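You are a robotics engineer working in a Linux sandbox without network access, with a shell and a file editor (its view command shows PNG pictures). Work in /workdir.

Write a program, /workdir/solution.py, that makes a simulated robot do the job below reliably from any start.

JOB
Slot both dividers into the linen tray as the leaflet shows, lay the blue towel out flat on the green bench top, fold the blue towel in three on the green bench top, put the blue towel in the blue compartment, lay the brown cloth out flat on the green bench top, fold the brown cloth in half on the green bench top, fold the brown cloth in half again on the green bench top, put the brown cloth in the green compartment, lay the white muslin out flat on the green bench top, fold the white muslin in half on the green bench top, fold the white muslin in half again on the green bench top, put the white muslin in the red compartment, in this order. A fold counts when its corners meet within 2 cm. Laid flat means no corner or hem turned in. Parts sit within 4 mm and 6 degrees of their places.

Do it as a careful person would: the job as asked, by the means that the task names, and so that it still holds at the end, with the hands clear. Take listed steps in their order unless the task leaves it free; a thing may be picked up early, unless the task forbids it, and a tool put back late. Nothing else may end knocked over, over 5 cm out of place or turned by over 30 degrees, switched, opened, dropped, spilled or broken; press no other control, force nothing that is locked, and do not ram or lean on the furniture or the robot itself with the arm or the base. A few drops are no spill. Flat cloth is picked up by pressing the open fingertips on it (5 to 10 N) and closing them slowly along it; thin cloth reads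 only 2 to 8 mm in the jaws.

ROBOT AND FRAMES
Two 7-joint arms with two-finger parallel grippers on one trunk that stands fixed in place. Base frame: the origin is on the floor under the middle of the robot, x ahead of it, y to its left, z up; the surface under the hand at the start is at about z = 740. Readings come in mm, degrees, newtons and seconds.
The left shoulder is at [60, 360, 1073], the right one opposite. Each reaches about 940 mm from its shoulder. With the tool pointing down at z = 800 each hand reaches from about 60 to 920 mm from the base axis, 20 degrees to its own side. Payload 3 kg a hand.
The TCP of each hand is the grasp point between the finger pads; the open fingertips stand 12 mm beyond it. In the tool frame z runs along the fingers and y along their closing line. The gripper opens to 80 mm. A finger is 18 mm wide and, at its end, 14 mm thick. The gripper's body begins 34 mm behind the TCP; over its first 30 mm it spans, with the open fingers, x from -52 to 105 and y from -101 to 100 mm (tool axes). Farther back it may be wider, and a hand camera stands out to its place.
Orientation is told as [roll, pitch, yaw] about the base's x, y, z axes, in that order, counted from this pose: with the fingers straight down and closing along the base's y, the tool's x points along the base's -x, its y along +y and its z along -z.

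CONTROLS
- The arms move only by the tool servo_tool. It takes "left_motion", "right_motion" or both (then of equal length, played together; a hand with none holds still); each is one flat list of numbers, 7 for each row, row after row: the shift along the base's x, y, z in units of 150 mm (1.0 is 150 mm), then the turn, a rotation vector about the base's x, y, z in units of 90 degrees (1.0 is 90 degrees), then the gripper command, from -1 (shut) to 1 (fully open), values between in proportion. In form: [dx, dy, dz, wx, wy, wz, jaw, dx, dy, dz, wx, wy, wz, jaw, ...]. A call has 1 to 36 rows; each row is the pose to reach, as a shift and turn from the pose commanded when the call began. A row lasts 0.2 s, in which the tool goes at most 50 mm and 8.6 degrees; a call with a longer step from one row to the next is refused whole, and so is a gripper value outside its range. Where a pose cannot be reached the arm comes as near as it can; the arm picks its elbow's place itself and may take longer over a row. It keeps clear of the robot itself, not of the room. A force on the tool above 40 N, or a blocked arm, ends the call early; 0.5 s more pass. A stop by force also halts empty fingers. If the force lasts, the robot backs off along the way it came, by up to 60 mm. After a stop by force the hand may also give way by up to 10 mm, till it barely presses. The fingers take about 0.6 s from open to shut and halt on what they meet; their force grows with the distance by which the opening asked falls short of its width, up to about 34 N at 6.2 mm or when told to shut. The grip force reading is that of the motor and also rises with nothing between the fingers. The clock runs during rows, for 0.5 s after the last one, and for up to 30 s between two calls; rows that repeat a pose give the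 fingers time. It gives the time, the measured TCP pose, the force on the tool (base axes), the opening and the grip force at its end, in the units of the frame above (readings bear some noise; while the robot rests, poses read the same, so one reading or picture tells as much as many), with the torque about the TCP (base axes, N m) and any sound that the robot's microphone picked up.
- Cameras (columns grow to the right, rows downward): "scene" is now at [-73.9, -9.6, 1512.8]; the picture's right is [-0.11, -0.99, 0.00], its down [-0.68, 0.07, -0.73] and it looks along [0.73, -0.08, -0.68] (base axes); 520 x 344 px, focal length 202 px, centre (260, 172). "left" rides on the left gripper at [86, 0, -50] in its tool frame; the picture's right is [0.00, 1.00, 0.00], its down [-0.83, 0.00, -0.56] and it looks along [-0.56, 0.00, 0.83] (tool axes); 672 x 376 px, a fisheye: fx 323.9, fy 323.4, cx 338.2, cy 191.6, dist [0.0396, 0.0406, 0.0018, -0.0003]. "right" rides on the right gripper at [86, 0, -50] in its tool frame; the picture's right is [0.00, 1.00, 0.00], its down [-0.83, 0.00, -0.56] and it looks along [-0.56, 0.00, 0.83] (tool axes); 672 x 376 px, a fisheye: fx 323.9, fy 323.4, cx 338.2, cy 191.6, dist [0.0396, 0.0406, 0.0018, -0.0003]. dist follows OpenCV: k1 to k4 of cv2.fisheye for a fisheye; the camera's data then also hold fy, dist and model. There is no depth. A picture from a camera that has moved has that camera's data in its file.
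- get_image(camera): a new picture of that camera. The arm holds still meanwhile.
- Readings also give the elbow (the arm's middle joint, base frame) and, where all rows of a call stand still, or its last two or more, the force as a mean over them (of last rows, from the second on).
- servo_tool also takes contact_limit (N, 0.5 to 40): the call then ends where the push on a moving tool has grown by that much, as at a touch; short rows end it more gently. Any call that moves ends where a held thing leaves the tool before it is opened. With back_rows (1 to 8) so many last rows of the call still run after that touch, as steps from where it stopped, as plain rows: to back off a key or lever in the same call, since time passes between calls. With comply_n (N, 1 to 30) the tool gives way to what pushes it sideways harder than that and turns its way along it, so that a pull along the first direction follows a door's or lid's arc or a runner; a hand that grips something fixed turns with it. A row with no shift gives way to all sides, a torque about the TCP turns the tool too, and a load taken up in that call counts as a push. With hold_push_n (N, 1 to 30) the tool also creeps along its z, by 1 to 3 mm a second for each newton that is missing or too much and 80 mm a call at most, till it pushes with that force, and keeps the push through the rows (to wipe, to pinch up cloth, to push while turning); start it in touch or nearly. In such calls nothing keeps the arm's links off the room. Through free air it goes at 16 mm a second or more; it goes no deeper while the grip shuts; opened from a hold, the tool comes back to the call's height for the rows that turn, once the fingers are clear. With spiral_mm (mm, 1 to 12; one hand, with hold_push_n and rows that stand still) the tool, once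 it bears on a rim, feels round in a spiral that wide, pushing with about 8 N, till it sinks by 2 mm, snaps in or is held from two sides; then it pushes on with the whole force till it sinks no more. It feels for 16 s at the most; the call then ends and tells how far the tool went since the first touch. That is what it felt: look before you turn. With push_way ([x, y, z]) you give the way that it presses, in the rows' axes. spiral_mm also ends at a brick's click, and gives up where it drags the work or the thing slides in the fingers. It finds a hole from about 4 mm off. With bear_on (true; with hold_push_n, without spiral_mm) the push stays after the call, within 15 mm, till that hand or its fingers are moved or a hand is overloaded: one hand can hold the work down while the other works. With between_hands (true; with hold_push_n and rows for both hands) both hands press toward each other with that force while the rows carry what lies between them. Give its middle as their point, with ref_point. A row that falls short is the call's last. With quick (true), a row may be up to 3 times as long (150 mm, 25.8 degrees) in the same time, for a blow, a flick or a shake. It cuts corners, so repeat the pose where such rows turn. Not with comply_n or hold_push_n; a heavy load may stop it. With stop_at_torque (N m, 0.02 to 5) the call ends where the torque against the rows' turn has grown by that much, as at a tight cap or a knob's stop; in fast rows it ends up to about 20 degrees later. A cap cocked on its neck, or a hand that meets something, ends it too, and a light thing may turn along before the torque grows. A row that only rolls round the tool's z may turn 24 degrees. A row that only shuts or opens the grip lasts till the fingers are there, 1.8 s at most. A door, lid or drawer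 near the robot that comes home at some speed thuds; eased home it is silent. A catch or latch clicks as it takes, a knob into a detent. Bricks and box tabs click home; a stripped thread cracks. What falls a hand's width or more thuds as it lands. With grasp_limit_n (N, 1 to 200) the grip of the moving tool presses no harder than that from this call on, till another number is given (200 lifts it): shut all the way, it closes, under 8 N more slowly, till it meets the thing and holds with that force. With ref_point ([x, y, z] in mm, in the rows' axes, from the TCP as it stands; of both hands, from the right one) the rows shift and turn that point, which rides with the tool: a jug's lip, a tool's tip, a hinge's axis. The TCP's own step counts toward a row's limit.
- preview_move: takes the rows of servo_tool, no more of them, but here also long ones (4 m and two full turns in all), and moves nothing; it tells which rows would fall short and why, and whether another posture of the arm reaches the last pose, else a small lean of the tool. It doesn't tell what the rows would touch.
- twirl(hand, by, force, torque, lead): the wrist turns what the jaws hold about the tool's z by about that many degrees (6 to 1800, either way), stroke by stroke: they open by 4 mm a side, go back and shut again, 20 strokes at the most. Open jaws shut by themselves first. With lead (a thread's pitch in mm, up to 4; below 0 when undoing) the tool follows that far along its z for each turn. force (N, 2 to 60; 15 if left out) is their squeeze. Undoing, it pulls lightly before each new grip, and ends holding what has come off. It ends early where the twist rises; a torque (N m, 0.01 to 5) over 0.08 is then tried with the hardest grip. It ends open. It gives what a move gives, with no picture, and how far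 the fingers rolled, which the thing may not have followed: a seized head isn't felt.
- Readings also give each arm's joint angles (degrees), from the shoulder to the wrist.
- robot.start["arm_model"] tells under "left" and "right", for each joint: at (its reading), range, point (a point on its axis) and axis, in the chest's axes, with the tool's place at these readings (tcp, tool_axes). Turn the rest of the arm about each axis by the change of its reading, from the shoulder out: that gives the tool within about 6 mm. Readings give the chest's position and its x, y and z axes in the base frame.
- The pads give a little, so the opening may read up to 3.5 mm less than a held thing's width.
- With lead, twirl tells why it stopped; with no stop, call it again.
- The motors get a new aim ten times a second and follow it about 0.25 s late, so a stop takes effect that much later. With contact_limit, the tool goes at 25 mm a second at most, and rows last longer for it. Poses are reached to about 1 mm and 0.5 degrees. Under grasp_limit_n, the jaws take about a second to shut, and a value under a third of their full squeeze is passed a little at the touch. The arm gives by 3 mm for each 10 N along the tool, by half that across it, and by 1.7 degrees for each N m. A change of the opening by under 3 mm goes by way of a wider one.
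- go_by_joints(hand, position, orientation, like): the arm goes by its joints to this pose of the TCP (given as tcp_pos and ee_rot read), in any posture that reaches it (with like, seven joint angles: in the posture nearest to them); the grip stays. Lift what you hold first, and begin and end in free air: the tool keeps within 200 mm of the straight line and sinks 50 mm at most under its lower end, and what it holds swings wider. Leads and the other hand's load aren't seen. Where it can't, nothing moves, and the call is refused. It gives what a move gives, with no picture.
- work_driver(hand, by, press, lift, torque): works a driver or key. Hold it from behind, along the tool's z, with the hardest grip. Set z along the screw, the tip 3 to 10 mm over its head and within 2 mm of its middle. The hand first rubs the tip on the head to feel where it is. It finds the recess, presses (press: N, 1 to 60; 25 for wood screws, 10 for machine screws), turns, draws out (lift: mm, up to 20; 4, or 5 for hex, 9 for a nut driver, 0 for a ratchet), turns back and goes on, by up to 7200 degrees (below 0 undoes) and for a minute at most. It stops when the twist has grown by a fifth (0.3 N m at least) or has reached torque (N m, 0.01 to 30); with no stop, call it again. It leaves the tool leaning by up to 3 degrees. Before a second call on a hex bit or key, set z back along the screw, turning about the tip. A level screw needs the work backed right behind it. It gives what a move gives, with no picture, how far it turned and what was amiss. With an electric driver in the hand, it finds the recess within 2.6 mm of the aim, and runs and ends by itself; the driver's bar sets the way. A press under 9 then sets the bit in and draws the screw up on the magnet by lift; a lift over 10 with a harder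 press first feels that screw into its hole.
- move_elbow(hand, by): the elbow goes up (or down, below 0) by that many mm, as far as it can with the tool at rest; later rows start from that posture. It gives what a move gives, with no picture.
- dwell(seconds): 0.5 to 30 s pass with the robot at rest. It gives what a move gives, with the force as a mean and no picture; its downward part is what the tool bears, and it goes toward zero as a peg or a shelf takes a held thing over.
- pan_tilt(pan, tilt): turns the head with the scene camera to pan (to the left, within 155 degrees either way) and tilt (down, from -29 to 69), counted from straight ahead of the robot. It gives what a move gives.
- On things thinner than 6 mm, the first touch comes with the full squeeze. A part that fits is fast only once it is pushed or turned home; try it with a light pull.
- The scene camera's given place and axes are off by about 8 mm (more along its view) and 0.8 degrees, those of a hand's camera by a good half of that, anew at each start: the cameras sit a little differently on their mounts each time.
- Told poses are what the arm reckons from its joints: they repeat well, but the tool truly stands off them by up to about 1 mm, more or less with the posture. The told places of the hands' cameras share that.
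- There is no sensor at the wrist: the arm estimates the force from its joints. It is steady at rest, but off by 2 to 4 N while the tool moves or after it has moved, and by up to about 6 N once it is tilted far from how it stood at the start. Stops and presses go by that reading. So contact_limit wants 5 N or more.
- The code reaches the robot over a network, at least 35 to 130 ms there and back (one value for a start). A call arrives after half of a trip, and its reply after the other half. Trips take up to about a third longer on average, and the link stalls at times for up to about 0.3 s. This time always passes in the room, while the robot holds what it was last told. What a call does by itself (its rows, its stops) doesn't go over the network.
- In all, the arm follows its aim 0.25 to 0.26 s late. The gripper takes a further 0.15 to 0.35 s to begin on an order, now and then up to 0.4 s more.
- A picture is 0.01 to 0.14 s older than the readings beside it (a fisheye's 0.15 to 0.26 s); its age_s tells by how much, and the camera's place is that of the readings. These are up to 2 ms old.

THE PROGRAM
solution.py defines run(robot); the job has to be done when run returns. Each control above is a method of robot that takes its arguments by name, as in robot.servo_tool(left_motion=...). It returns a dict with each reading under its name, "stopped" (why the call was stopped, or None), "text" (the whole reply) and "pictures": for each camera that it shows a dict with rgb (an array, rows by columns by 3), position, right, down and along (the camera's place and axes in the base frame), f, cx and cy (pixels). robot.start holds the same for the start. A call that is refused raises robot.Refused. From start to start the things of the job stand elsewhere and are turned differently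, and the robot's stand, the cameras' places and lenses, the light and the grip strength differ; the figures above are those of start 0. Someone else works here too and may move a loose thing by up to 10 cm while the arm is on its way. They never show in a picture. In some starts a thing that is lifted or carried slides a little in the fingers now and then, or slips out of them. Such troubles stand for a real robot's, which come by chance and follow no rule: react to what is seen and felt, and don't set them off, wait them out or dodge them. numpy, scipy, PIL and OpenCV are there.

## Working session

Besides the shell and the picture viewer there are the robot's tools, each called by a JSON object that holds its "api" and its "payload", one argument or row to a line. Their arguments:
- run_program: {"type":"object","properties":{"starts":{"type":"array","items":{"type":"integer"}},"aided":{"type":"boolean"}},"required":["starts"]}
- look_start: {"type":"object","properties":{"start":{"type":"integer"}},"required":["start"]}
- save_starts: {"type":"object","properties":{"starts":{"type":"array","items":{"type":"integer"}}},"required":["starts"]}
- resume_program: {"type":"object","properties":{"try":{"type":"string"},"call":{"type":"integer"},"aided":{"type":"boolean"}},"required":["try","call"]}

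Start 0 reads:
t: 0.0
left_tcp_pos: [500.5, 125.8, 997.0]
left_ee_rot: [0.0, 0.0, 0.0]
left_ft_force: [0.0, 0.0, 0.0]
left_wrist_torque: [0.0, 0.0, 0.0]
left_grip_width: 80.0
left_finger_force: 0.1
left_joint angles: [21.3, -2.9, 6.7, 133.8, 0.5, 49.1, 27.7]
left_elbow: [117.9, 326.9, 1393.1]
right_tcp_pos: [556.0, -313.5, 999.5]
right_ee_rot: [0.0, 0.0, 0.0]
right_ft_force: [0.0, 0.0, 0.0]
right_wrist_torque: [0.0, 0.0, 0.0]
right_grip_width: 80.0
right_finger_force: 0.1
right_joint angles: [3.8, -3.2, 1.5, 133.7, 0.1, 49.5, 5.3]
right_elbow: [123.9, -354.0, 1392.8]
chest position: [-0.0, -0.1, 1073.0]
chest axes: [[1.0, 0.0, 0.0], [0.0, 1.0, 0.0], [0.0, 0.0, 1.0]]
head pan, tilt: [-6.1, 43.0]
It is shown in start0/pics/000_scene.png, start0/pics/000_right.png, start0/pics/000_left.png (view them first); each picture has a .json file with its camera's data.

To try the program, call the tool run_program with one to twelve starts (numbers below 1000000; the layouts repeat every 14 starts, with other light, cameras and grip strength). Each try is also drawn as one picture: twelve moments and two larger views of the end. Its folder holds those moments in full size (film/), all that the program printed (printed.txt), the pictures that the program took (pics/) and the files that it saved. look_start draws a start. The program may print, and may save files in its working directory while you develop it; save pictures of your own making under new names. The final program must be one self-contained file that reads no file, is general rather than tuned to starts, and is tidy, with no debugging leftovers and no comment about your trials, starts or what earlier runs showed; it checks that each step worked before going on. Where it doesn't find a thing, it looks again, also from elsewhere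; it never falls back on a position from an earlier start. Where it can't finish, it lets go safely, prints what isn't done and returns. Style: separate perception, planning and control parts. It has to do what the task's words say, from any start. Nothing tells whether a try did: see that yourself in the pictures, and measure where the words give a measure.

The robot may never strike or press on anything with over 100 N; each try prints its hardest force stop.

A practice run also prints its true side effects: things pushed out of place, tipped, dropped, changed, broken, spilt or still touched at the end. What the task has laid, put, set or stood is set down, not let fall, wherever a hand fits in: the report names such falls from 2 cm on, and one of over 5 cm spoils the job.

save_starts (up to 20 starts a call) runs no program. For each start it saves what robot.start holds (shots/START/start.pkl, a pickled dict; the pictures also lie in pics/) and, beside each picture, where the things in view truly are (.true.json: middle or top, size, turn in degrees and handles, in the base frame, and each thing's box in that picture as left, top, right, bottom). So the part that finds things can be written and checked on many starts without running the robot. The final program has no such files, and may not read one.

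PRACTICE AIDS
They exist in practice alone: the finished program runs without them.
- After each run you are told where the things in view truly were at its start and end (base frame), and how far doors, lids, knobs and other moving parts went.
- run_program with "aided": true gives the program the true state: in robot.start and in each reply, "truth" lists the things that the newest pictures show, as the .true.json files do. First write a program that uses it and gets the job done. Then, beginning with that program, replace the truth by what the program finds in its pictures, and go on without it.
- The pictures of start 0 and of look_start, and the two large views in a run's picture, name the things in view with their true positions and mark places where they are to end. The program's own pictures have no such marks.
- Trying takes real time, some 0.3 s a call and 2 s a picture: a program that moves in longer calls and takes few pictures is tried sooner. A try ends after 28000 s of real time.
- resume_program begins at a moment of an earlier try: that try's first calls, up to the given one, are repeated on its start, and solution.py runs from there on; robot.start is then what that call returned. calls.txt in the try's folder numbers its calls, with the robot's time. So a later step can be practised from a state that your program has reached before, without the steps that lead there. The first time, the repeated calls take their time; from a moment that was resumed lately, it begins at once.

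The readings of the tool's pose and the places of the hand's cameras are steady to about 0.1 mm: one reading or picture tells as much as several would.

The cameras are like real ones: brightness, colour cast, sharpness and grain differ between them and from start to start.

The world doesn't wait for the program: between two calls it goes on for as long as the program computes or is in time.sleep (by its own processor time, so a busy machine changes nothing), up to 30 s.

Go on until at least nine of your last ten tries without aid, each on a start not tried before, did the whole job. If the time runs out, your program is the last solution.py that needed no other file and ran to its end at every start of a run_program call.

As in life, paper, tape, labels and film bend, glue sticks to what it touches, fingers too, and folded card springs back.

```bash
cd /workdir; ls -laR . | head -50; nproc; free -g; python3 -c "import cv2, scipy, numpy; print(cv2.__version__, scipy.__version__, numpy.__version__)"; python3 --version
```

```text
.:
total 16
drwxr-xr-x  4 agent agent 4096 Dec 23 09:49 .
drwxr-xr-x 22 root  root  4096 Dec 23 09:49 ..
drwxr-xr-x  2 agent agent 4096 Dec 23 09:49 pics
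drwxr-xr-x  3 agent agent 4096 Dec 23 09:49 start0

./pics:
total 8
drwxr-xr-x 2 agent agent 4096 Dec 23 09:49 .
drwxr-xr-x 4 agent agent 4096 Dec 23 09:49 ..

./start0:
total 12
drwxr-xr-x 3 agent agent 4096 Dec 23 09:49 .
drwxr-xr-x 4 agent agent 4096 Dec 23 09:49 ..
drwxr-xr-x 2 agent agent 4096 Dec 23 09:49 pics

./start0/pics:
total 884
drwxr-xr-x 2 agent agent   4096 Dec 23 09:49 .
drwxr-xr-x 3 agent agent   4096 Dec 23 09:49 ..
-rw-r--r-- 1 agent agent    271 Jan  1  1970 000_left.json
-rw-r--r-- 1 agent agent 344553 Jan  1  1970 000_left.png
-rw-r--r-- 1 agent agent    272 Jan  1  1970 000_right.json
-rw-r--r-- 1 agent agent 284141 Jan  1  1970 000_right.png
-rw-r--r-- 1 agent agent    196 Jan  1  1970 000_scene.json
-rw-r--r-- 1 agent agent 248347 Jan  1  1970 000_scene.png
2
               total        used        free      shared  buff/cache   available
Mem:               3           0           3           0           0           3
Swap:              0           0           0
4.12.0 1.16.1 2.3.5
Python 3.13.15
```

View /workdir/start0/pics/000_scene.png

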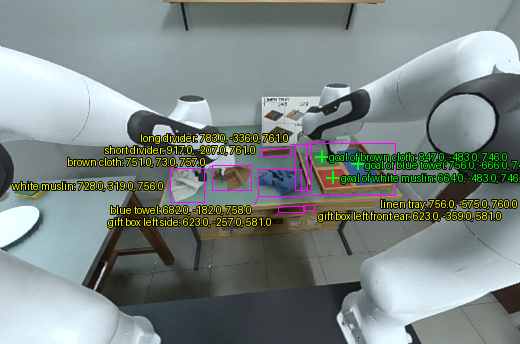

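View /workdir/start0/pics/000_left.png

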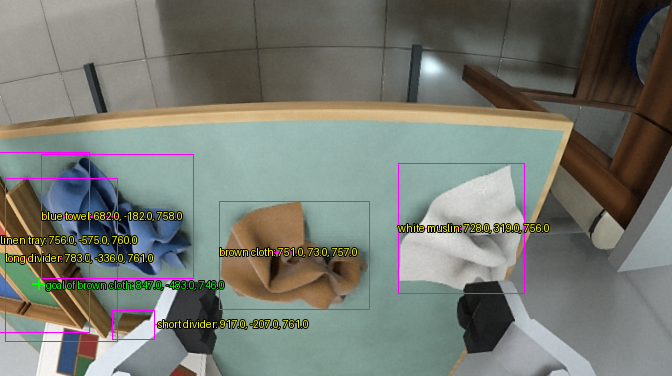

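View /workdir/start0/pics/000_right.png

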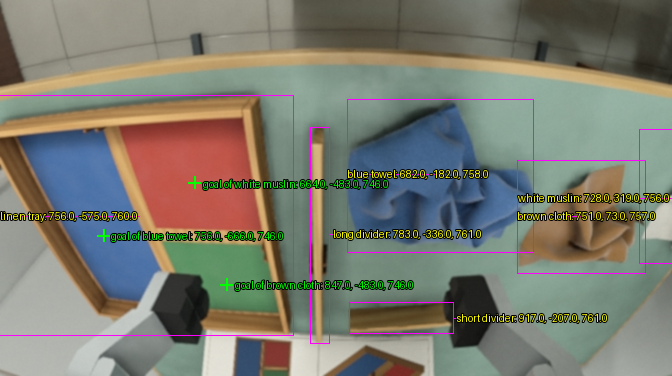

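{"api": "save_starts", "payload": {
  "starts": [0,1,2,3,4,5,6,7,8,9,10,11,12,13]
}}

```text
shots/0: start.pkl, pics/000_scene.true.json, pics/000_right.true.json, pics/000_left.true.json
shots/1: start.pkl, pics/000_scene.true.json, pics/000_right.true.json, pics/000_left.true.json
shots/2: start.pkl, pics/000_scene.true.json, pics/000_right.true.json, pics/000_left.true.json
shots/3: start.pkl, pics/000_scene.true.json, pics/000_right.true.json, pics/000_left.true.json
shots/4: start.pkl, pics/000_scene.true.json, pics/000_right.true.json, pics/000_left.true.json
shots/5: start.pkl, pics/000_scene.true.json, pics/000_right.true.json, pics/000_left.true.json
shots/6: start.pkl, pics/000_scene.true.json, pics/000_right.true.json, pics/000_left.true.json
shots/7: start.pkl, pics/000_scene.true.json, pics/000_right.true.json, pics/000_left.true.json
shots/8: start.pkl, pics/000_scene.true.json, pics/000_right.true.json, pics/000_left.true.json
shots/9: start.pkl, pics/000_scene.true.json, pics/000_right.true.json, pics/000_left.true.json
shots/10: start.pkl, pics/000_scene.true.json, pics/000_right.true.json, pics/000_left.true.json
shots/11: start.pkl, pics/000_scene.true.json, pics/000_right.true.json, pics/000_left.true.json
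shots/12: start.pkl, pics/000_scene.true.json, pics/000_right.true.json, pics/000_left.true.json
shots/13: start.pkl, pics/000_scene.true.json, pics/000_right.true.json, pics/000_left.true.json
```

```bash
cd /workdir; cat start0/pics/*.json; ls -R shots | head -40; ls pics
```

```text
{"position": [414.5, 124.6, 1047.8], "right": [-0.0005, 1.0, -0.0015], "down": [0.8263, 0.0012, 0.5632], "along": [0.5632, -0.0009, -0.8263], "f": 323.9, "cx": 338.2, "cy": 191.6, "fy": 323.4, "dist": [0.0396, 0.0406, 0.0018, -0.0003], "model": "fisheye", "age_s": 0.197}{"position": [470.3, -312.1, 1049.3], "right": [0.0006, 1.0, -0.0005], "down": [0.8271, -0.0002, 0.5621], "along": [0.5621, -0.0008, -0.8271], "f": 323.9, "cx": 338.2, "cy": 191.6, "fy": 323.4, "dist": [0.0396, 0.0406, 0.0018, -0.0003], "model": "fisheye", "age_s": 0.214}{"position": [-73.9, -9.6, 1512.8], "right": [-0.1055, -0.9944, 0.0], "down": [-0.6777, 0.0719, -0.7318], "along": [0.7277, -0.0772, -0.6815], "f": 202.4, "cx": 260.0, "cy": 172.0, "age_s": 0.028}shots:
0
1
10
11
12
13
2
3
4
5
6
7
8
9

shots/0:
pics
start.pkl

shots/0/pics:
000_left.json
000_left.png
000_left.true.json
000_right.json
000_right.png
000_right.true.json
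000_scene.json
000_scene.png
000_scene.true.json

shots/1:
pics
start.pkl

shots/1/pics:
000_left.json
000_left.png
000_left.true.json
000_right.json
```

```bash
cd /workdir; python3 -c "
import pickle,json
s=pickle.load(open('shots/0/start.pkl','rb'))
for k,v in s.items():
    if k!='pictures': print(k, ':', v)
for k,v in s['pictures'].items(): print(k,{a:(b if a!='rgb' else b.shape) for a,b in v.items()})
"; cat shots/0/pics/000_scene.true.json; echo; cat shots/0/pics/000_right.true.json
```

```text
stopped : None
text : t: 0.0
left_tcp_pos: [500.5, 125.8, 997.0]
left_ee_rot: [0.0, 0.0, 0.0]
left_ft_force: [0.0, 0.0, 0.0]
left_wrist_torque: [0.0, 0.0, 0.0]
left_grip_width: 80.0
left_finger_force: 0.1
left_joint angles: [21.3, -2.9, 6.7, 133.8, 0.5, 49.1, 27.7]
left_elbow: [117.9, 326.9, 1393.1]
right_tcp_pos: [556.0, -313.5, 999.5]
right_ee_rot: [0.0, 0.0, 0.0]
right_ft_force: [0.0, 0.0, 0.0]
right_wrist_torque: [0.0, 0.0, 0.0]
right_grip_width: 80.0
right_finger_force: 0.1
right_joint angles: [3.8, -3.2, 1.5, 133.7, 0.1, 49.5, 5.3]
right_elbow: [123.9, -354.0, 1392.8]
chest position: [-0.0, -0.1, 1073.0]
chest axes: [[1.0, 0.0, 0.0], [0.0, 1.0, 0.0], [0.0, 0.0, 1.0]]
head pan, tilt: [-6.1, 43.0]
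t : 0.0
left_tcp_pos : [500.5, 125.8, 997.0]
left_ee_rot : [0.0, 0.0, 0.0]
left_ft_force : [0.0, 0.0, 0.0]
left_wrist_torque : [0.0, 0.0, 0.0]
left_grip_width : 80.0
left_finger_force : 0.1
left_joint angles : [21.3, -2.9, 6.7, 133.8, 0.5, 49.1, 27.7]
left_elbow : [117.9, 326.9, 1393.1]
right_tcp_pos : [556.0, -313.5, 999.5]
right_ee_rot : [0.0, 0.0, 0.0]
right_ft_force : [0.0, 0.0, 0.0]
right_wrist_torque : [0.0, 0.0, 0.0]
right_grip_width : 80.0
right_finger_force : 0.1
right_joint angles : [3.8, -3.2, 1.5, 133.7, 0.1, 49.5, 5.3]
right_elbow : [123.9, -354.0, 1392.8]
chest position : [-0.0, -0.1, 1073.0]
chest axes : [[1.0, 0.0, 0.0], [0.0, 1.0, 0.0], [0.0, 0.0, 1.0]]
head pan, tilt : [-6.1, 43.0]
arm_model : {'left': {'at': [21.26, -2.95, 6.7, 133.77, 0.48, 49.1, 27.67], 'range': [[-164.0, 164.0], [-99.0, 99.0], [-164.0, 164.0], [6.0, 174.0], [-164.0, 164.0], [-33.0, 179.0], [-209.0, 119.0]], 'point': [[60.0, 360.0, 0.0], [60.0, 360.0, 0.0], [44.9, 365.9, 315.6], [117.6, 327.2, 319.8], [422.4, 166.8, 131.0], [422.4, 166.8, 131.0], [500.5, 125.9, 24.1]], 'axis': [[0.0, 0.0, -1.0], [0.3626, 0.9319, 0.0], [0.0479, -0.0186, -0.9987], [0.4687, 0.8834, 0.006], [-0.6701, 0.3511, 0.654], [0.4639, 0.8859, -0.0003], [-0.0007, 0.0007, 1.0]], 'slides': [False, False, False, False, False, False, False], 'tcp': [500.5, 125.9, -75.9], 'tool_axes': [[-1.0, -0.0006, -0.0007], [-0.0006, 1.0, -0.0007], [0.0007, -0.0007, -1.0]]}, 'right': {'at': [3.78, -3.19, 1.54, 133.68, 0.13, 49.54, 5.27], 'range': [[-164.0, 164.0], [-99.0, 99.0], [-164.0, 164.0], [6.0, 174.0], [-164.0, 164.0], [-33.0, 179.0], [-209.0, 119.0]], 'point': [[60.0, -360.0, 0.0], [60.0, -360.0, 0.0], [42.4, -361.2, 315.5], [124.5, -353.5, 320.1], [468.6, -321.7, 133.5], [468.6, -321.7, 133.5], [556.2, -313.7, 26.5]], 'axis':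 [[0.0, 0.0, 1.0], [-0.066, 0.9978, 0.0], [-0.0555, -0.0037, 0.9985], [-0.0927, 0.9957, -0.0015], [0.7574, 0.0696, -0.6493], [-0.0913, 0.9958, 0.0002], [-0.0005, 0.0001, -1.0]], 'slides': [False, False, False, False, False, False, False], 'tcp': [556.1, -313.7, -73.5], 'tool_axes': [[-1.0, 0.0005, 0.0005], [0.0005, 1.0, 0.0001], [-0.0005, 0.0001, -1.0]]}}
scene {'position': array([ -73.9,   -9.6, 1512.8]), 'right': array([-0.1055, -0.9944,  0.    ]), 'down': array([-0.6777,  0.0719, -0.7318]), 'along': array([ 0.7277, -0.0772, -0.6815]), 'f': 202.4, 'cx': 260.0, 'cy': 172.0, 'age_s': 0.028, 'rgb': (344, 520, 3)}
right {'position': array([ 470.3, -312.1, 1049.3]), 'right': array([ 6.e-04,  1.e+00, -5.e-04]), 'down': array([ 8.271e-01, -2.000e-04,  5.621e-01]), 'along': array([ 5.621e-01, -8.000e-04, -8.271e-01]), 'f': 323.9, 'cx': 338.2, 'cy': 191.6, 'fy': 323.4, 'dist': array([ 0.0396,  0.0406,  0.0018, -0.0003]), 'model': 'fisheye', 'age_s': 0.214, 'rgb': (376, 672, 3)}
left {'position': array([ 414.5,  124.6, 1047.8]), 'right': array([-5.0e-04,  1.0e+00, -1.5e-03]), 'down': array([0.8263, 0.0012, 0.5632]), 'along': array([ 0.5632, -0.0009, -0.8263]), 'f': 323.9, 'cx': 338.2, 'cy': 191.6, 'fy': 323.4, 'dist': array([ 0.0396,  0.0406,  0.0018, -0.0003]), 'model': 'fisheye', 'age_s': 0.197, 'rgb': (376, 672, 3)}
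{"time_s": 0.0, "things": [{"name": "long divider", "centre": [783.0, -336.0, 761.0], "size": [22.0, 354.0, 42.0], "yaw": -92.0, "tilt": 0, "foot_top_z": [740.0, 782.0], "box": [295, 144, 311, 190]}, {"name": "short divider", "centre": [917.0, -207.0, 761.0], "size": [10.0, 171.0, 42.0], "yaw": 4.0, "tilt": 0, "foot_top_z": [740.0, 782.0], "box": [262, 148, 290, 156]}, {"name": "blue towel", "centre": [682.0, -182.0, 758.0], "corners": [[754.0, -91.0, 752.0], [659.0, -80.0, 745.0], [626.0, -293.0, 757.0], [748.0, -283.0, 752.0]], "top_z": 796.0, "own_corners": [[754.0, -91.0, 752.0], [655.0, -137.0, 741.0], [665.0, -208.0, 794.0], [711.0, -249.0, 741.0]], "lies_open": 0.24, "box": [258, 169, 301, 196]}, {"name": "green bench top", "top": [913.0, -195.0, 740.0], "size": [1190.0, 760.0], "yaw": -90.0}, {"name": "blue compartment", "top": [756.0, -666.0, 746.0], "size": [173.0, 356.0], "yaw": -90.0}, {"name": "brown cloth", "centre": [751.0, 73.0, 757.0], "corners": [[825.0, 136.0, 742.0], [641.0, 83.0, 741.0], [671.0, -3.0, 755.0], [829.0, -28.0, 741.0]], "top_z": 804.0, "own_corners": [[823.0, 69.0, 741.0], [734.0, 164.0, 767.0], [641.0, 83.0, 741.0], [829.0, -28.0, 741.0]], "lies_open": 0.35, "box": [212, 165, 251, 190]}, {"name": "green compartment", "top": [847.0, -483.0, 746.0], "size": [173.0, 173.0], "yaw": -90.0}, {"name": "white muslin", "centre": [728.0, 319.0, 756.0], "corners": [[795.0, 379.0, 751.0], [587.0, 330.0, 741.0], [647.0, 232.0, 757.0], [787.0, 220.0, 741.0]], "top_z": 789.0, "own_corners": [[786.0, 326.0, 741.0], [716.0, 360.0, 741.0], [587.0, 330.0, 741.0], [787.0, 220.0, 741.0]], "lies_open": 0.38, "box": [170, 168, 204, 202]}, {"name": "red compartment", "top": [664.0, -483.0, 746.0], "size": [173.0, 173.0], "yaw": -90.0}, {"name": "linen tray", "centre":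 [756.0, -575.0, 760.0], "size": [372.0, 372.0, 40.0], "yaw": -90.0, "tilt": 0, "foot_top_z": [740.0, 780.0], "box": [307, 143, 395, 195]}, {"name": "gift box left front ear", "centre": [623.0, -359.0, 581.0], "handles": [[634.0, -382.0, 581.0]], "moves": "turns", "axis": [-1.0, 0.0, 0.0], "pivot": [623.0, -330.0, 581.0], "now": -0.0, "shut_open": [90.0, 0.0], "box": [303, 205, 314, 210]}, {"name": "gift box left side", "centre": [623.0, -257.0, 581.0], "moves": "turns", "axis": [0.0, 1.0, 0.0], "pivot": [649.0, -257.0, 581.0], "now": 0.0, "shut_open": [90.0, 0.0], "box": [278, 206, 304, 212]}]}
{"time_s": 0.0, "things": [{"name": "long divider", "centre": [783.0, -336.0, 761.0], "size": [22.0, 354.0, 42.0], "yaw": -92.0, "tilt": 0, "foot_top_z": [740.0, 782.0], "box": [310, 127, 329, 343]}, {"name": "short divider", "centre": [917.0, -207.0, 761.0], "size": [10.0, 171.0, 42.0], "yaw": 4.0, "tilt": 0, "foot_top_z": [740.0, 782.0], "box": [349, 302, 453, 333]}, {"name": "blue towel", "centre": [682.0, -182.0, 758.0], "corners": [[754.0, -91.0, 752.0], [659.0, -80.0, 745.0], [626.0, -293.0, 757.0], [748.0, -283.0, 752.0]], "top_z": 796.0, "own_corners": [[754.0, -91.0, 752.0], [655.0, -137.0, 741.0], [665.0, -208.0, 794.0], [711.0, -249.0, 741.0]], "lies_open": 0.24, "box": [347, 99, 533, 252]}, {"name": "green bench top", "top": [913.0, -195.0, 740.0], "size": [1190.0, 760.0], "yaw": -90.0}, {"name": "blue compartment", "top": [756.0, -666.0, 746.0], "size": [173.0, 356.0], "yaw": -90.0}, {"name": "brown cloth", "centre": [751.0, 73.0, 757.0], "corners": [[825.0, 136.0, 742.0], [641.0, 83.0, 741.0], [671.0, -3.0, 755.0], [829.0, -28.0, 741.0]], "top_z": 804.0, "own_corners": [[823.0, 69.0, 741.0], [734.0, 164.0, 767.0], [641.0, 83.0, 741.0], [829.0, -28.0, 741.0]], "lies_open":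 0.35, "box": [517, 160, 645, 273]}, {"name": "green compartment", "top": [847.0, -483.0, 746.0], "size": [173.0, 173.0], "yaw": -90.0}, {"name": "white muslin", "centre": [728.0, 319.0, 756.0], "corners": [[795.0, 379.0, 751.0], [587.0, 330.0, 741.0], [647.0, 232.0, 757.0], [787.0, 220.0, 741.0]], "top_z": 789.0, "own_corners": [[786.0, 326.0, 741.0], [716.0, 360.0, 741.0], [587.0, 330.0, 741.0], [787.0, 220.0, 741.0]], "lies_open": 0.38, "box": [639, 129, 737, 263]}, {"name": "red compartment", "top": [664.0, -483.0, 746.0], "size": [173.0, 173.0], "yaw": -90.0}, {"name": "linen tray", "centre": [756.0, -575.0, 760.0], "size": [372.0, 372.0, 40.0], "yaw": -90.0, "tilt": 0, "foot_top_z": [740.0, 780.0], "box": [-14, 95, 293, 335]}, {"name": "gift box left front ear", "centre": [623.0, -359.0, 581.0], "handles": [[634.0, -382.0, 581.0]], "moves": "turns", "axis": [-1.0, 0.0, 0.0], "pivot": [623.0, -330.0, 581.0], "now": -0.0, "shut_open": [90.0, 0.0]}, {"name": "gift box left side", "centre": [623.0, -257.0, 581.0], "moves": "turns", "axis": [0.0, 1.0, 0.0], "pivot": [649.0, -257.0, 581.0], "now": 0.0, "shut_open": [90.0, 0.0]}]}
```

```bash
cd /workdir; mkdir -p v; python3 -c "
from PIL import Image
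import numpy as np
for part,ids in enumerate([range(0,6),range(6,12),range(12,14)]):
    ims=[Image.open(f'shots/{i}/pics/000_scene.png').convert('RGB') for i in ids]
    W=Image.new('RGB',(2*780,3*516))
    for k,im in enumerate(ims):
        W.paste(im.resize((780,516),Image.LANCZOS),((k%2)*780,(k//2)*516))
    W.save(f'v/scenes{part}.png')
"
```

```text
(no output)
```

View /workdir/v/scenes0.png

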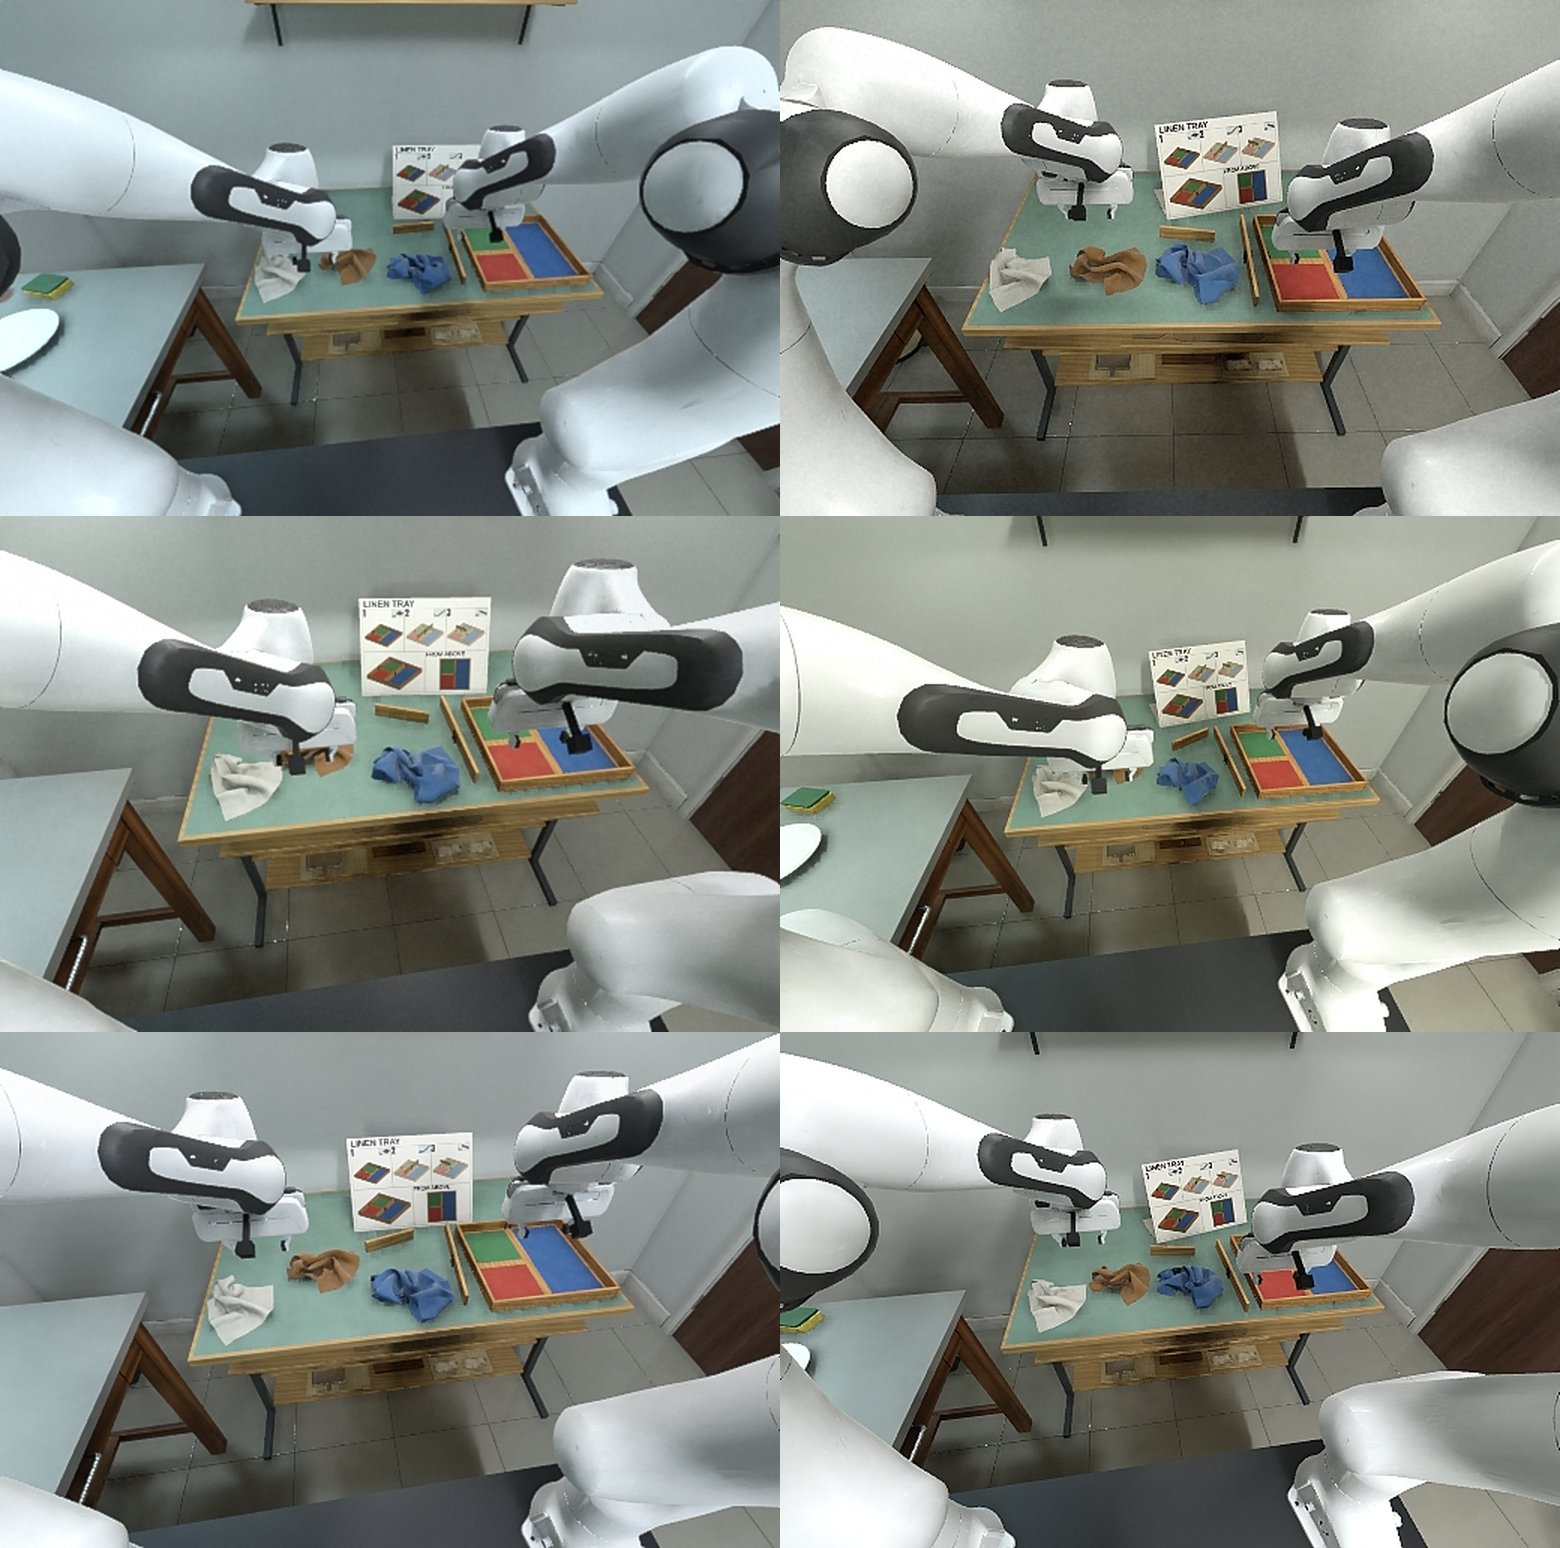

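```bash
cd /workdir; python3 -c "
import json,pickle
for i in range(14):
    T={}
    for c in ['scene','left','right']:
        for t in json.load(open(f'shots/{i}/pics/000_{c}.true.json'))['things']: T[t['name']]=t
    s=pickle.load(open(f'shots/{i}/start.pkl','rb'))
    print('==',i,s['left_tcp_pos'],s['right_tcp_pos'],s['head pan, tilt'], s['chest position'])
    for n,t in T.items():
        if 'compartment' in n or 'gift' in n: continue
        print('  ',n,t.get('centre',t.get('top')),t.get('size',''),t.get('yaw',''),t.get('lies_open',''), t.get('tilt',''))
    print('   ',[(n[:3],t['top'][:2]) for n,t in T.items() if 'compartment' in n])
"
```

```text
== 0 [500.5, 125.8, 997.0] [556.0, -313.5, 999.5] [-6.1, 43.0] [-0.0, -0.1, 1073.0]
   long divider [783.0, -336.0, 761.0] [22.0, 354.0, 42.0] -92.0  0
   short divider [917.0, -207.0, 761.0] [10.0, 171.0, 42.0] 4.0  0
   blue towel [682.0, -182.0, 758.0]   0.24 
   green bench top [913.0, -195.0, 740.0] [1190.0, 760.0] -90.0  
   brown cloth [751.0, 73.0, 757.0]   0.35 
   white muslin [728.0, 319.0, 756.0]   0.38 
   linen tray [756.0, -575.0, 760.0] [372.0, 372.0, 40.0] -90.0  0
    [('blu', [756.0, -666.0]), ('gre', [847.0, -483.0]), ('red', [664.0, -483.0])]
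== 1 [649.6, 164.5, 1000.7] [511.7, -316.3, 982.3] [-0.3, 42.6] [-0.1, 0.1, 1073.1]
   long divider [767.0, -244.0, 761.0] [22.0, 354.0, 42.0] -93.0  0
   short divider [872.0, -72.0, 761.0] [10.0, 171.0, 42.0] -10.0  0
   blue towel [721.0, -78.0, 759.0]   0.29 
   brown cloth [740.0, 169.0, 757.0]   0.38 
   white muslin [725.0, 428.0, 755.0]   0.37 
   linen tray [756.0, -475.0, 760.0] [372.0, 372.0, 40.0] -90.0  0
    [('blu', [756.0, -566.0]), ('gre', [847.0, -383.0]), ('red', [664.0, -383.0])]
== 2 [479.3, 75.6, 1009.7] [404.2, -340.2, 1070.6] [-8.5, 44.7] [0.0, -0.0, 1072.9]
   long divider [787.0, -335.0, 761.0] [22.0, 354.0, 42.0] -88.0  0
   short divider [913.0, -191.0, 761.0] [10.0, 171.0, 42.0] -23.0  0
   blue towel [672.0, -175.0, 756.0]   0.28 
   green bench top [913.0, -195.0, 740.0] [1190.0, 760.0] -90.0  
   brown cloth [796.0, 91.0, 755.0]   0.38 
   white muslin [714.0, 287.0, 755.0]   0.4 
    [('blu', [756.0, -666.0]), ('gre', [847.0, -483.0]), ('red', [664.0, -483.0])]
== 3 [406.3, 58.1, 1051.4] [525.0, -394.8, 1043.4] [-7.3, 43.3] [-0.1, 0.0, 1073.0]
   long divider [763.0, -334.0, 761.0] [22.0, 354.0, 42.0] -87.0  0
   short divider [890.0, -216.0, 761.0] [10.0, 171.0, 42.0] 27.0  0
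   blue towel [686.0, -165.0, 759.0]   0.24 
   green bench top [913.0, -195.0, 740.0] [1190.0, 760.0] -90.0  
   brown cloth [796.0, 91.0, 755.0]   0.38 
   white muslin [714.0, 287.0, 755.0]   0.4 
   linen tray [756.0, -575.0, 760.0] [372.0, 372.0, 40.0] -90.0  0
    [('blu', [756.0, -666.0]), ('gre', [847.0, -483.0]), ('red', [664.0, -483.0])]
== 4 [554.2, 154.3, 1045.2] [499.8, -418.4, 1063.7] [-8.8, 44.9] [-0.1, 0.0, 1073.0]
   long divider [781.0, -344.0, 761.0] [22.0, 354.0, 42.0] -96.0  0
   short divider [909.0, -158.0, 761.0] [10.0, 171.0, 42.0] 16.0  0
   blue towel [677.0, -174.0, 758.0]   0.27 
   green bench top [913.0, -195.0, 740.0] [1190.0, 760.0] -90.0  
   brown cloth [820.0, 72.0, 756.0]   0.35 
   white muslin [707.0, 315.0, 755.0]   0.4 
   linen tray [756.0, -575.0, 760.0] [372.0, 372.0, 40.0] -90.0  0
    [('blu', [756.0, -666.0]), ('gre', [847.0, -483.0]), ('red', [664.0, -483.0])]
== 5 [605.7, 121.4, 1035.8] [418.2, -320.5, 1022.6] [-8.0, 44.1] [-0.0, -0.1, 1072.9]
   long divider [745.0, -336.0, 761.0] [22.0, 354.0, 42.0] -88.0  0
   short divider [897.0, -150.0, 761.0] [10.0, 171.0, 42.0] -10.0  0
   blue towel [713.0, -184.0, 758.0]   0.26 
   green bench top [913.0, -195.0, 740.0] [1190.0, 760.0] -90.0  
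   brown cloth [768.0, 59.0, 756.0]   0.36 
   white muslin [714.0, 287.0, 755.0]   0.4 
    [('blu', [756.0, -666.0]), ('gre', [847.0, -483.0]), ('red', [664.0, -483.0])]
== 6 [549.4, 37.2, 1001.3] [452.3, -315.4, 1060.7] [-8.7, 43.6] [-0.1, 0.2, 1073.1]
   long divider [764.0, -382.0, 761.0] [22.0, 354.0, 42.0] -92.0  0
   short divider [856.0, -245.0, 761.0] [10.0, 171.0, 42.0] 2.0  0
   blue towel [674.0, -221.0, 760.0]   0.25 
   green bench top [913.0, -245.0, 740.0] [1190.0, 760.0] -90.0  
   brown cloth [731.0, 2.0, 755.0]   0.36 
   white muslin [729.0, 286.0, 755.0]   0.31 
    [('blu', [756.0, -716.0]), ('gre', [847.0, -533.0]), ('red', [664.0, -533.0])]
== 7 [477.4, 80.9, 1016.3] [304.3, -701.3, 1028.7] [-3.5, 42.4] [0.1, -0.0, 1072.8]
   long divider [721.0, -338.0, 761.0] [22.0, 354.0, 42.0] -92.0  0
   short divider [899.0, -173.0, 761.0] [10.0, 171.0, 42.0] 18.0  0
   blue towel [694.0, -177.0, 758.0]   0.28 
   green bench top [913.0, -195.0, 740.0] [1190.0, 760.0] -90.0  
   brown cloth [807.0, 51.0, 755.0]   0.38 
   white muslin [721.0, 315.0, 758.0]   0.31 
    [('blu', [756.0, -666.0]), ('gre', [847.0, -483.0]), ('red', [664.0, -483.0])]
== 8 [623.3, 107.9, 1078.8] [458.8, -360.7, 1039.7] [-5.1, 42.9] [0.1, 0.1, 1072.9]
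   long divider [761.0, -332.0, 761.0] [22.0, 354.0, 42.0] -88.0  0
   short divider [917.0, -175.0, 761.0] [10.0, 171.0, 42.0] 28.0  0
   blue towel [694.0, -177.0, 758.0]   0.28 
   green bench top [913.0, -195.0, 740.0] [1190.0, 760.0] -90.0  
   brown cloth [776.0, 62.0, 757.0]   0.34 
   white muslin [748.0, 314.0, 758.0]   0.3 
    [('blu', [756.0, -666.0]), ('gre', [847.0, -483.0]), ('red', [664.0, -483.0])]
== 9 [582.6, 138.3, 1039.2] [604.2, -330.5, 1042.3] [1.7, 41.9] [-0.1, -0.0, 1072.9]
   long divider [749.0, -235.0, 761.0] [22.0, 354.0, 42.0] -92.0  0
   short divider [856.0, -101.0, 761.0] [10.0, 171.0, 42.0] -23.0  0
   blue towel [726.0, -78.0, 758.0]   0.29 
   green bench top [913.0, -95.0, 740.0] [1190.0, 760.0] -90.0  
   brown cloth [770.0, 180.0, 758.0]   0.31 
   white muslin [719.0, 424.0, 755.0]   0.37 
   linen tray [756.0, -475.0, 760.0] [372.0, 372.0, 40.0] -90.0  0
    [('blu', [756.0, -566.0]), ('gre', [847.0, -383.0]), ('red', [664.0, -383.0])]
== 10 [481.6, 61.6, 1020.2] [471.5, -300.4, 1063.3] [-6.6, 43.7] [0.0, 0.2, 1072.9]
   long divider [739.0, -344.0, 761.0] [22.0, 354.0, 42.0] -87.0  0
   short divider [907.0, -209.0, 761.0] [10.0, 171.0, 42.0] 9.0  0
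   blue towel [645.0, -164.0, 758.0]   0.26 
   green bench top [913.0, -195.0, 740.0] [1190.0, 760.0] -90.0  
   brown cloth [732.0, 77.0, 756.0]   0.34 
   white muslin [708.0, 318.0, 756.0]   0.33 
    [('blu', [756.0, -666.0]), ('gre', [847.0, -483.0]), ('red', [664.0, -483.0])]
== 11 [532.2, 137.7, 1083.0] [554.6, -419.2, 985.6] [-3.8, 42.2] [-0.0, -0.0, 1073.0]
   long divider [726.0, -336.0, 761.0] [22.0, 354.0, 42.0] -88.0  0
   short divider [876.0, -176.0, 761.0] [10.0, 171.0, 42.0] 29.0  0
   blue towel [744.0, -174.0, 757.0]   0.34 
   green bench top [913.0, -195.0, 740.0] [1190.0, 760.0] -90.0  
   brown cloth [764.0, 56.0, 755.0]   0.39 
   white muslin [692.0, 319.0, 755.0]   0.39 
   linen tray [756.0, -575.0, 760.0] [372.0, 372.0, 40.0] -90.0  0
    [('blu', [756.0, -666.0]), ('gre', [847.0, -483.0]), ('red', [664.0, -483.0])]
== 12 [480.0, 70.7, 989.9] [488.6, -364.0, 1050.4] [-9.5, 44.0] [0.0, 0.1, 1073.1]
   long divider [807.0, -381.0, 761.0] [22.0, 354.0, 42.0] -91.0  0
   short divider [849.0, -270.0, 761.0] [10.0, 171.0, 42.0] -26.0  0
   blue towel [694.0, -227.0, 758.0]   0.28 
   brown cloth [752.0, 8.0, 756.0]   0.33 
   white muslin [714.0, 237.0, 755.0]   0.4 
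    [('blu', [756.0, -716.0]), ('gre', [847.0, -533.0]), ('red', [664.0, -533.0])]
== 13 [406.4, 56.1, 1046.5] [571.4, -366.0, 1076.3] [-5.2, 43.4] [0.1, 0.0, 1073.1]
   long divider [759.0, -340.0, 761.0] [22.0, 354.0, 42.0] -85.0  0
   short divider [911.0, -213.0, 761.0] [10.0, 171.0, 42.0] -35.0  0
   blue towel [726.0, -179.0, 758.0]   0.27 
   green bench top [913.0, -195.0, 740.0] [1190.0, 760.0] -90.0  
   brown cloth [828.0, 57.0, 759.0]   0.31 
   white muslin [729.0, 310.0, 756.0]   0.38 
   linen tray [756.0, -575.0, 760.0] [372.0, 372.0, 40.0] -90.0  0
    [('blu', [756.0, -666.0]), ('gre', [847.0, -483.0]), ('red', [664.0, -483.0])]
```

```bash
mkdir -p /workdir/dev && cd /workdir && cat > dev/base0.py <<'EOF'
import numpy as np, cv2, time, pickle
from scipy.spatial.transform import Rotation as Rot
R0 = np.diag([-1.0, 1.0, -1.0])
def rpy(r, p, y): return Rot.from_euler('xyz', [r, p, y], degrees=True).as_matrix() @ R0
def tool(yaw=0, pitch=0, roll=0): return rpy(roll, pitch, yaw)
class Ctl:
    def __init__(s, robot):
        s.r = robot; s.last = robot.start; s.cmd = {}; s.jaw = {}
        for h in ('left', 'right'):
            s.sync(h); s.jaw[h] = s.last[h + '_grip_width'] / 40 - 1
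            s.jaw[h] = float(np.clip(s.jaw[h], -1, 1))
            if s.last[h+'_finger_force']>5: s.jaw[h]=-1.0
    def pose(s, h): return np.array(s.last[h + '_tcp_pos'], float), rpy(*s.last[h + '_ee_rot'])
    def sync(s, h): s.cmd[h] = s.pose(h)
    def move(s, step=45, rstep=8, hold=0, minrows=1, **kw):
        tg = {h: kw.pop(h) for h in ('left', 'right') if h in kw}
        n = minrows; T = {}
        for h, t in tg.items():
            p0, Ra = s.cmd[h]
            p = p0 if t[0] is None else np.array(t[0], float)
            R = Ra if len(t) < 2 or t[1] is None else t[1]
            j = s.jaw[h] if len(t) < 3 or t[2] is None else t[2] / 40 - 1
            rv = Rot.from_matrix(R @ Ra.T).as_rotvec()
            T[h] = (p0, Ra, p, rv, j, s.jaw[h])
            n = max(n, int(np.ceil(np.linalg.norm(p - p0) / step)), int(np.ceil(np.degrees(np.linalg.norm(rv)) / rstep)))
        fr = [(i + 1) / n for i in range(n)] + [1.0] * hold
        while fr:
            part, fr = fr[:36], fr[36:]
            a = dict(kw); end = {}
            for h, (p0, Ra, p, rv, j, j0) in T.items():
                rows = []
                for f in part:
                    q = p0 + f * (p - p0); Q = Rot.from_rotvec(rv * f).as_matrix() @ Ra
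                    rows += list((q - s.cmd[h][0]) / 150) + list(Rot.from_matrix(Q @ s.cmd[h][1].T).as_rotvec() / (np.pi / 2)) + [j0 + f * (j - j0)]
                a[h + '_motion'] = [float(x) for x in rows]; end[h] = (q, Q); s.jaw[h] = rows[-1]
            t0=time.time()
            s.last = s.r.servo_tool(**a)
            s.dt=time.time()-t0
            for h in T:
                s.cmd[h] = end[h]
                if s.last['stopped'] or np.linalg.norm(s.pose(h)[0] - end[h][0]) > 8 or 'hold_push_n' in kw: s.sync(h)
            if s.last['stopped']: break
        return s.last
    def show(s, tag=''):
        L = s.last
        print(tag, 't', L['t'], 'wall %.1f'%s.dt, 'stop', L['stopped'], *[f"| {h[0]} {L[h+'_tcp_pos']} {L[h+'_ee_rot']} F{L[h+'_ft_force']} w{L[h+'_grip_width']} g{L[h+'_finger_force']}" for h in ('left', 'right')])
    def pic(s, cam):
        r = s.r.get_image(camera=cam)
        return r['pictures'][cam]
EOF
cat dev/base0.py > solution.py; cat >> solution.py <<'EOF'
def run(robot):
    c = Ctl(robot)
    r=c.move(right=([760,-150,930], tool(0,-35)), left=([560,300,1000],tool(0,30))); c.show()
    print(r['text']); print(r.keys(), r['pictures'].keys())
    t0=time.time(); r=robot.get_image(camera='right'); print('img',time.time()-t0, r.keys(), r['text'])
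    c.pic('left')
    c.move(right=([880,-280,930], tool(0,-40))); c.show(); c.pic('right')
    c.move(right=([700,-340,880], tool(0,0))); c.show(); c.pic('right')
    c.move(right=([720,-450,860], tool(90,0))); c.show(); c.pic('right')
    c.move(right=([700,-560,860], tool(0,0))); c.show(); c.pic('right')
    c.move(right=([640,-560,1000], tool(0,30))); c.show(); c.pic('right')
    c.move(right=([740,-600,850], tool(90,0))); c.show(); c.pic('right')
    c.move(right=([700,-280,860], tool(-80,0))); c.show(); c.pic('right')
    c.move(right=([800,-220,850], tool(0,-10))); c.show(); c.pic('right')
    c.pic('scene')
EOF
```

```text
(no output)
```

{"api": "run_program", "payload": {
  "starts": [0]
}}

```text
start 0: the program ran to its end; ended at 26 s after 20 calls; force stops 0; side effects: none; picture: runs/002_start0/film.png
truly, at the start (base frame, mm): long divider middle [783.0, -336.0, 761.0], turned -92.0 degrees; short divider middle [917.0, -207.0, 761.0], turned 4.0 degrees; blue towel middle [682.0, -182.0, 758.0], its own corners [[754.0, -91.0, 752.0], [655.0, -137.0, 741.0], [665.0, -208.0, 794.0], [711.0, -249.0, 741.0]], 24% lying open; green bench top top [913.0, -195.0, 740.0], turned -90.0 degrees; blue compartment top [756.0, -666.0, 746.0], turned -90.0 degrees; brown cloth middle [751.0, 73.0, 757.0], its own corners [[823.0, 69.0, 741.0], [734.0, 164.0, 767.0], [641.0, 83.0, 741.0], [829.0, -28.0, 741.0]], 35% lying open; green compartment top [847.0, -483.0, 746.0], turned -90.0 degrees; white muslin middle [728.0, 319.0, 756.0], its own corners [[786.0, 326.0, 741.0], [716.0, 360.0, 741.0], [587.0, 330.0, 741.0], [787.0, 220.0, 741.0]], 38% lying open; red compartment top [664.0, -483.0, 746.0], turned -90.0 degrees; linen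 tray middle [756.0, -575.0, 760.0], turned -90.0 degrees; gift box left front ear middle [623.0, -359.0, 581.0], turned to -0.0 degrees (shut 90.0, open 0.0); gift box left side middle [623.0, -257.0, 581.0], turned to 0.0 degrees (shut 90.0, open 0.0)
truly, at the end (base frame, mm): long divider middle [783.0, -336.0, 761.0], turned -92.0 degrees; short divider middle [917.0, -207.0, 761.0], turned 4.0 degrees; blue towel middle [682.0, -182.0, 758.0], its own corners [[754.0, -91.0, 752.0], [655.0, -137.0, 741.0], [665.0, -208.0, 794.0], [711.0, -249.0, 741.0]], 24% lying open; green bench top top [913.0, -195.0, 740.0], turned -90.0 degrees; blue compartment top [756.0, -666.0, 746.0], turned -90.0 degrees; brown cloth middle [751.0, 73.0, 757.0], its own corners [[823.0, 69.0, 741.0], [734.0, 164.0, 767.0], [641.0, 83.0, 741.0], [829.0, -28.0, 741.0]], 35% lying open; green compartment top [847.0, -483.0, 746.0], turned -90.0 degrees; white muslin middle [728.0, 319.0, 756.0], its own corners [[786.0, 326.0, 741.0], [716.0, 360.0, 741.0], [587.0, 330.0, 741.0], [787.0, 220.0, 741.0]], 38% lying open; red compartment top [664.0, -483.0, 746.0], turned -90.0 degrees; tray leaflet middle [1095.0, -350.0, 873.0], turned -93.0 degrees; gift box left side middle [623.0, -257.0, 581.0], turned to 0.0 degrees (shut 90.0, open 0.0); gift box left back ear middle [624.0, -155.0, 581.0], turned to 0.0 degrees (shut 90.0, open 0.0); gift box left front ear middle [623.0, -359.0, 581.0], turned to -0.0 degrees (shut 90.0, open 0.0); gift box left lid wing middle [634.0, -54.0, 581.0], turned to 0.0 degrees (shut 90.0, open 0.0); linen tray middle [756.0, -575.0, 760.0], turned -90.0 degrees
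truly, parts that move: gift box left front ear turns from 90 (shut) to 0 (open) degrees: -0 at the start, -0 to -0 on the way, -0 at the end; gift box left side turns from 90 (shut) to 0 (open) degrees: 0 at the start, 0 to 0 on the way, 0 at the end; gift box left back ear turns from 90 (shut) to 0 (open) degrees: 0 at the start, 0 to 0 on the way, 0 at the end; gift box left lid wing turns from 90 (shut) to 0 (open) degrees: 0 at the start, 0 to 0 on the way, 0 at the end
rot: [0.1, -35.1, 0.1]
right_ft_force: [-1.3, -1.5, -1.8]
right_wrist_torque: [-0.07, -0.22, 0.12]
right_grip_width: 80.0
right_finger_force: 0.2
right_joint angles: [25.1, 32.1, -11.1, 107.5, -28.5, 8.2, 44.4]
right_elbow: [281.0, -273.9, 1297.8]
left joints allow a turn about the tool's z of: [220.0, -120.0]
right joints allow a turn about the tool's z of: [140.0, -280.0]
chest position: [-0.0, -0.1, 1073.0]
chest axes: [[1.0, 0.0, 0.0], [0.0, 1.0, 0.0], [0.0, 0.0, 1.0]]
head pan, tilt: [-6.1, 43.0]
dict_keys(['stopped', 'text', 't', 'left_tcp_pos', 'left_ee_rot', 'left_ft_force', 'left_wrist_torque', 'left_grip_width', 'left_finger_force', 'left_joint angles', 'left_elbow', 'right_tcp_pos', 'right_ee_rot', 'right_ft_force', 'right_wrist_torque', 'right_grip_width', 'right_finger_force', 'right_joint angles', 'right_elbow', "left joints allow a turn about the tool's z of", "right joints allow a turn about the tool's z of", 'chest position', 'chest axes', 'head pan, tilt', 'pictures']) dict_keys([])
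img 1.4664864540100098 dict_keys(['stopped', 'text', 'taken', 'pictures']) taken
 t 5.0 wall 1.3 stop None | l [559.8, 299.8, 1000.0] [0.0, 29.9, 0.0] F[0.9, -2.6, 1.0] w80.0 g0.0 | r [880.4, -279.1, 929.9] [-0.2, -39.8, 0.2] F[-1.5, -0.2, -1.1] w80.0 g0.0
 t 7.5 wall 1.7 stop None | l [559.9, 299.9, 1000.0] [0.0, 29.9, 0.0] F[1.1, -1.5, 0.4] w80.0 g0.0 | r [700.1, -339.8, 879.7] [0.1, 0.1, 0.2] F[-1.2, -0.8, -1.4] w80.0 g0.0
 t 10.7 wall 1.8 stop None | l [559.8, 299.8, 1000.0] [0.0, 29.9, 0.0] F[1.1, -1.7, 1.0] w80.0 g0.2 | r [720.6, -449.7, 859.2] [-0.1, 0.1, 89.9] F[-0.3, -1.6, -0.3] w80.0 g0.0
 t 13.7 wall 1.7 stop None | l [559.9, 300.0, 999.9] [0.0, 29.9, 0.0] F[0.3, -2.1, 0.4] w80.0 g0.0 | r [700.5, -559.9, 859.9] [0.1, 0.1, -0.4] F[-1.0, -0.7, 0.7] w80.0 g0.1
 t 15.0 wall 0.9 stop None | l [560.0, 299.9, 999.9] [0.0, 29.9, 0.0] F[1.4, -0.3, -0.5] w80.0 g0.1 | r [640.2, -559.8, 999.8] [-0.2, 29.7, -0.1] F[-0.3, -2.4, -1.6] w80.0 g0.2
 t 18.0 wall 1.7 stop None | l [559.8, 299.9, 1000.0] [0.0, 29.9, 0.0] F[1.4, -0.2, -0.2] w80.0 g0.0 | r [740.4, -600.2, 849.2] [0.0, 0.1, 90.2] F[-1.1, -0.7, 0.5] w80.0 g0.0
 t 23.0 wall 2.9 stop None | l [559.9, 299.8, 1000.0] [0.0, 29.9, 0.0] F[0.1, -1.7, -0.7] w80.0 g0.1 | r [700.4, -280.5, 859.9] [-0.2, 0.1, -80.2] F[-0.7, -0.6, -0.4] w80.0 g0.1
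 t 25.8 wall 2.1 stop None | l [559.8, 299.9, 1000.0] [0.0, 29.9, 0.0] F[1.3, -1.1, 0.1] w80.0 g0.1 | r [800.0, -220.1, 850.0] [-0.3, -9.8, 0.1] F[-1.0, -2.4, 1.1] w80.0 g0.0
```

```bash
cd /workdir; ls; ls -R tr* | head -60
```

```text
dev
pics
runs
shots
solution.py
start0
vls: cannot access 'tr*': No such file or directory
```

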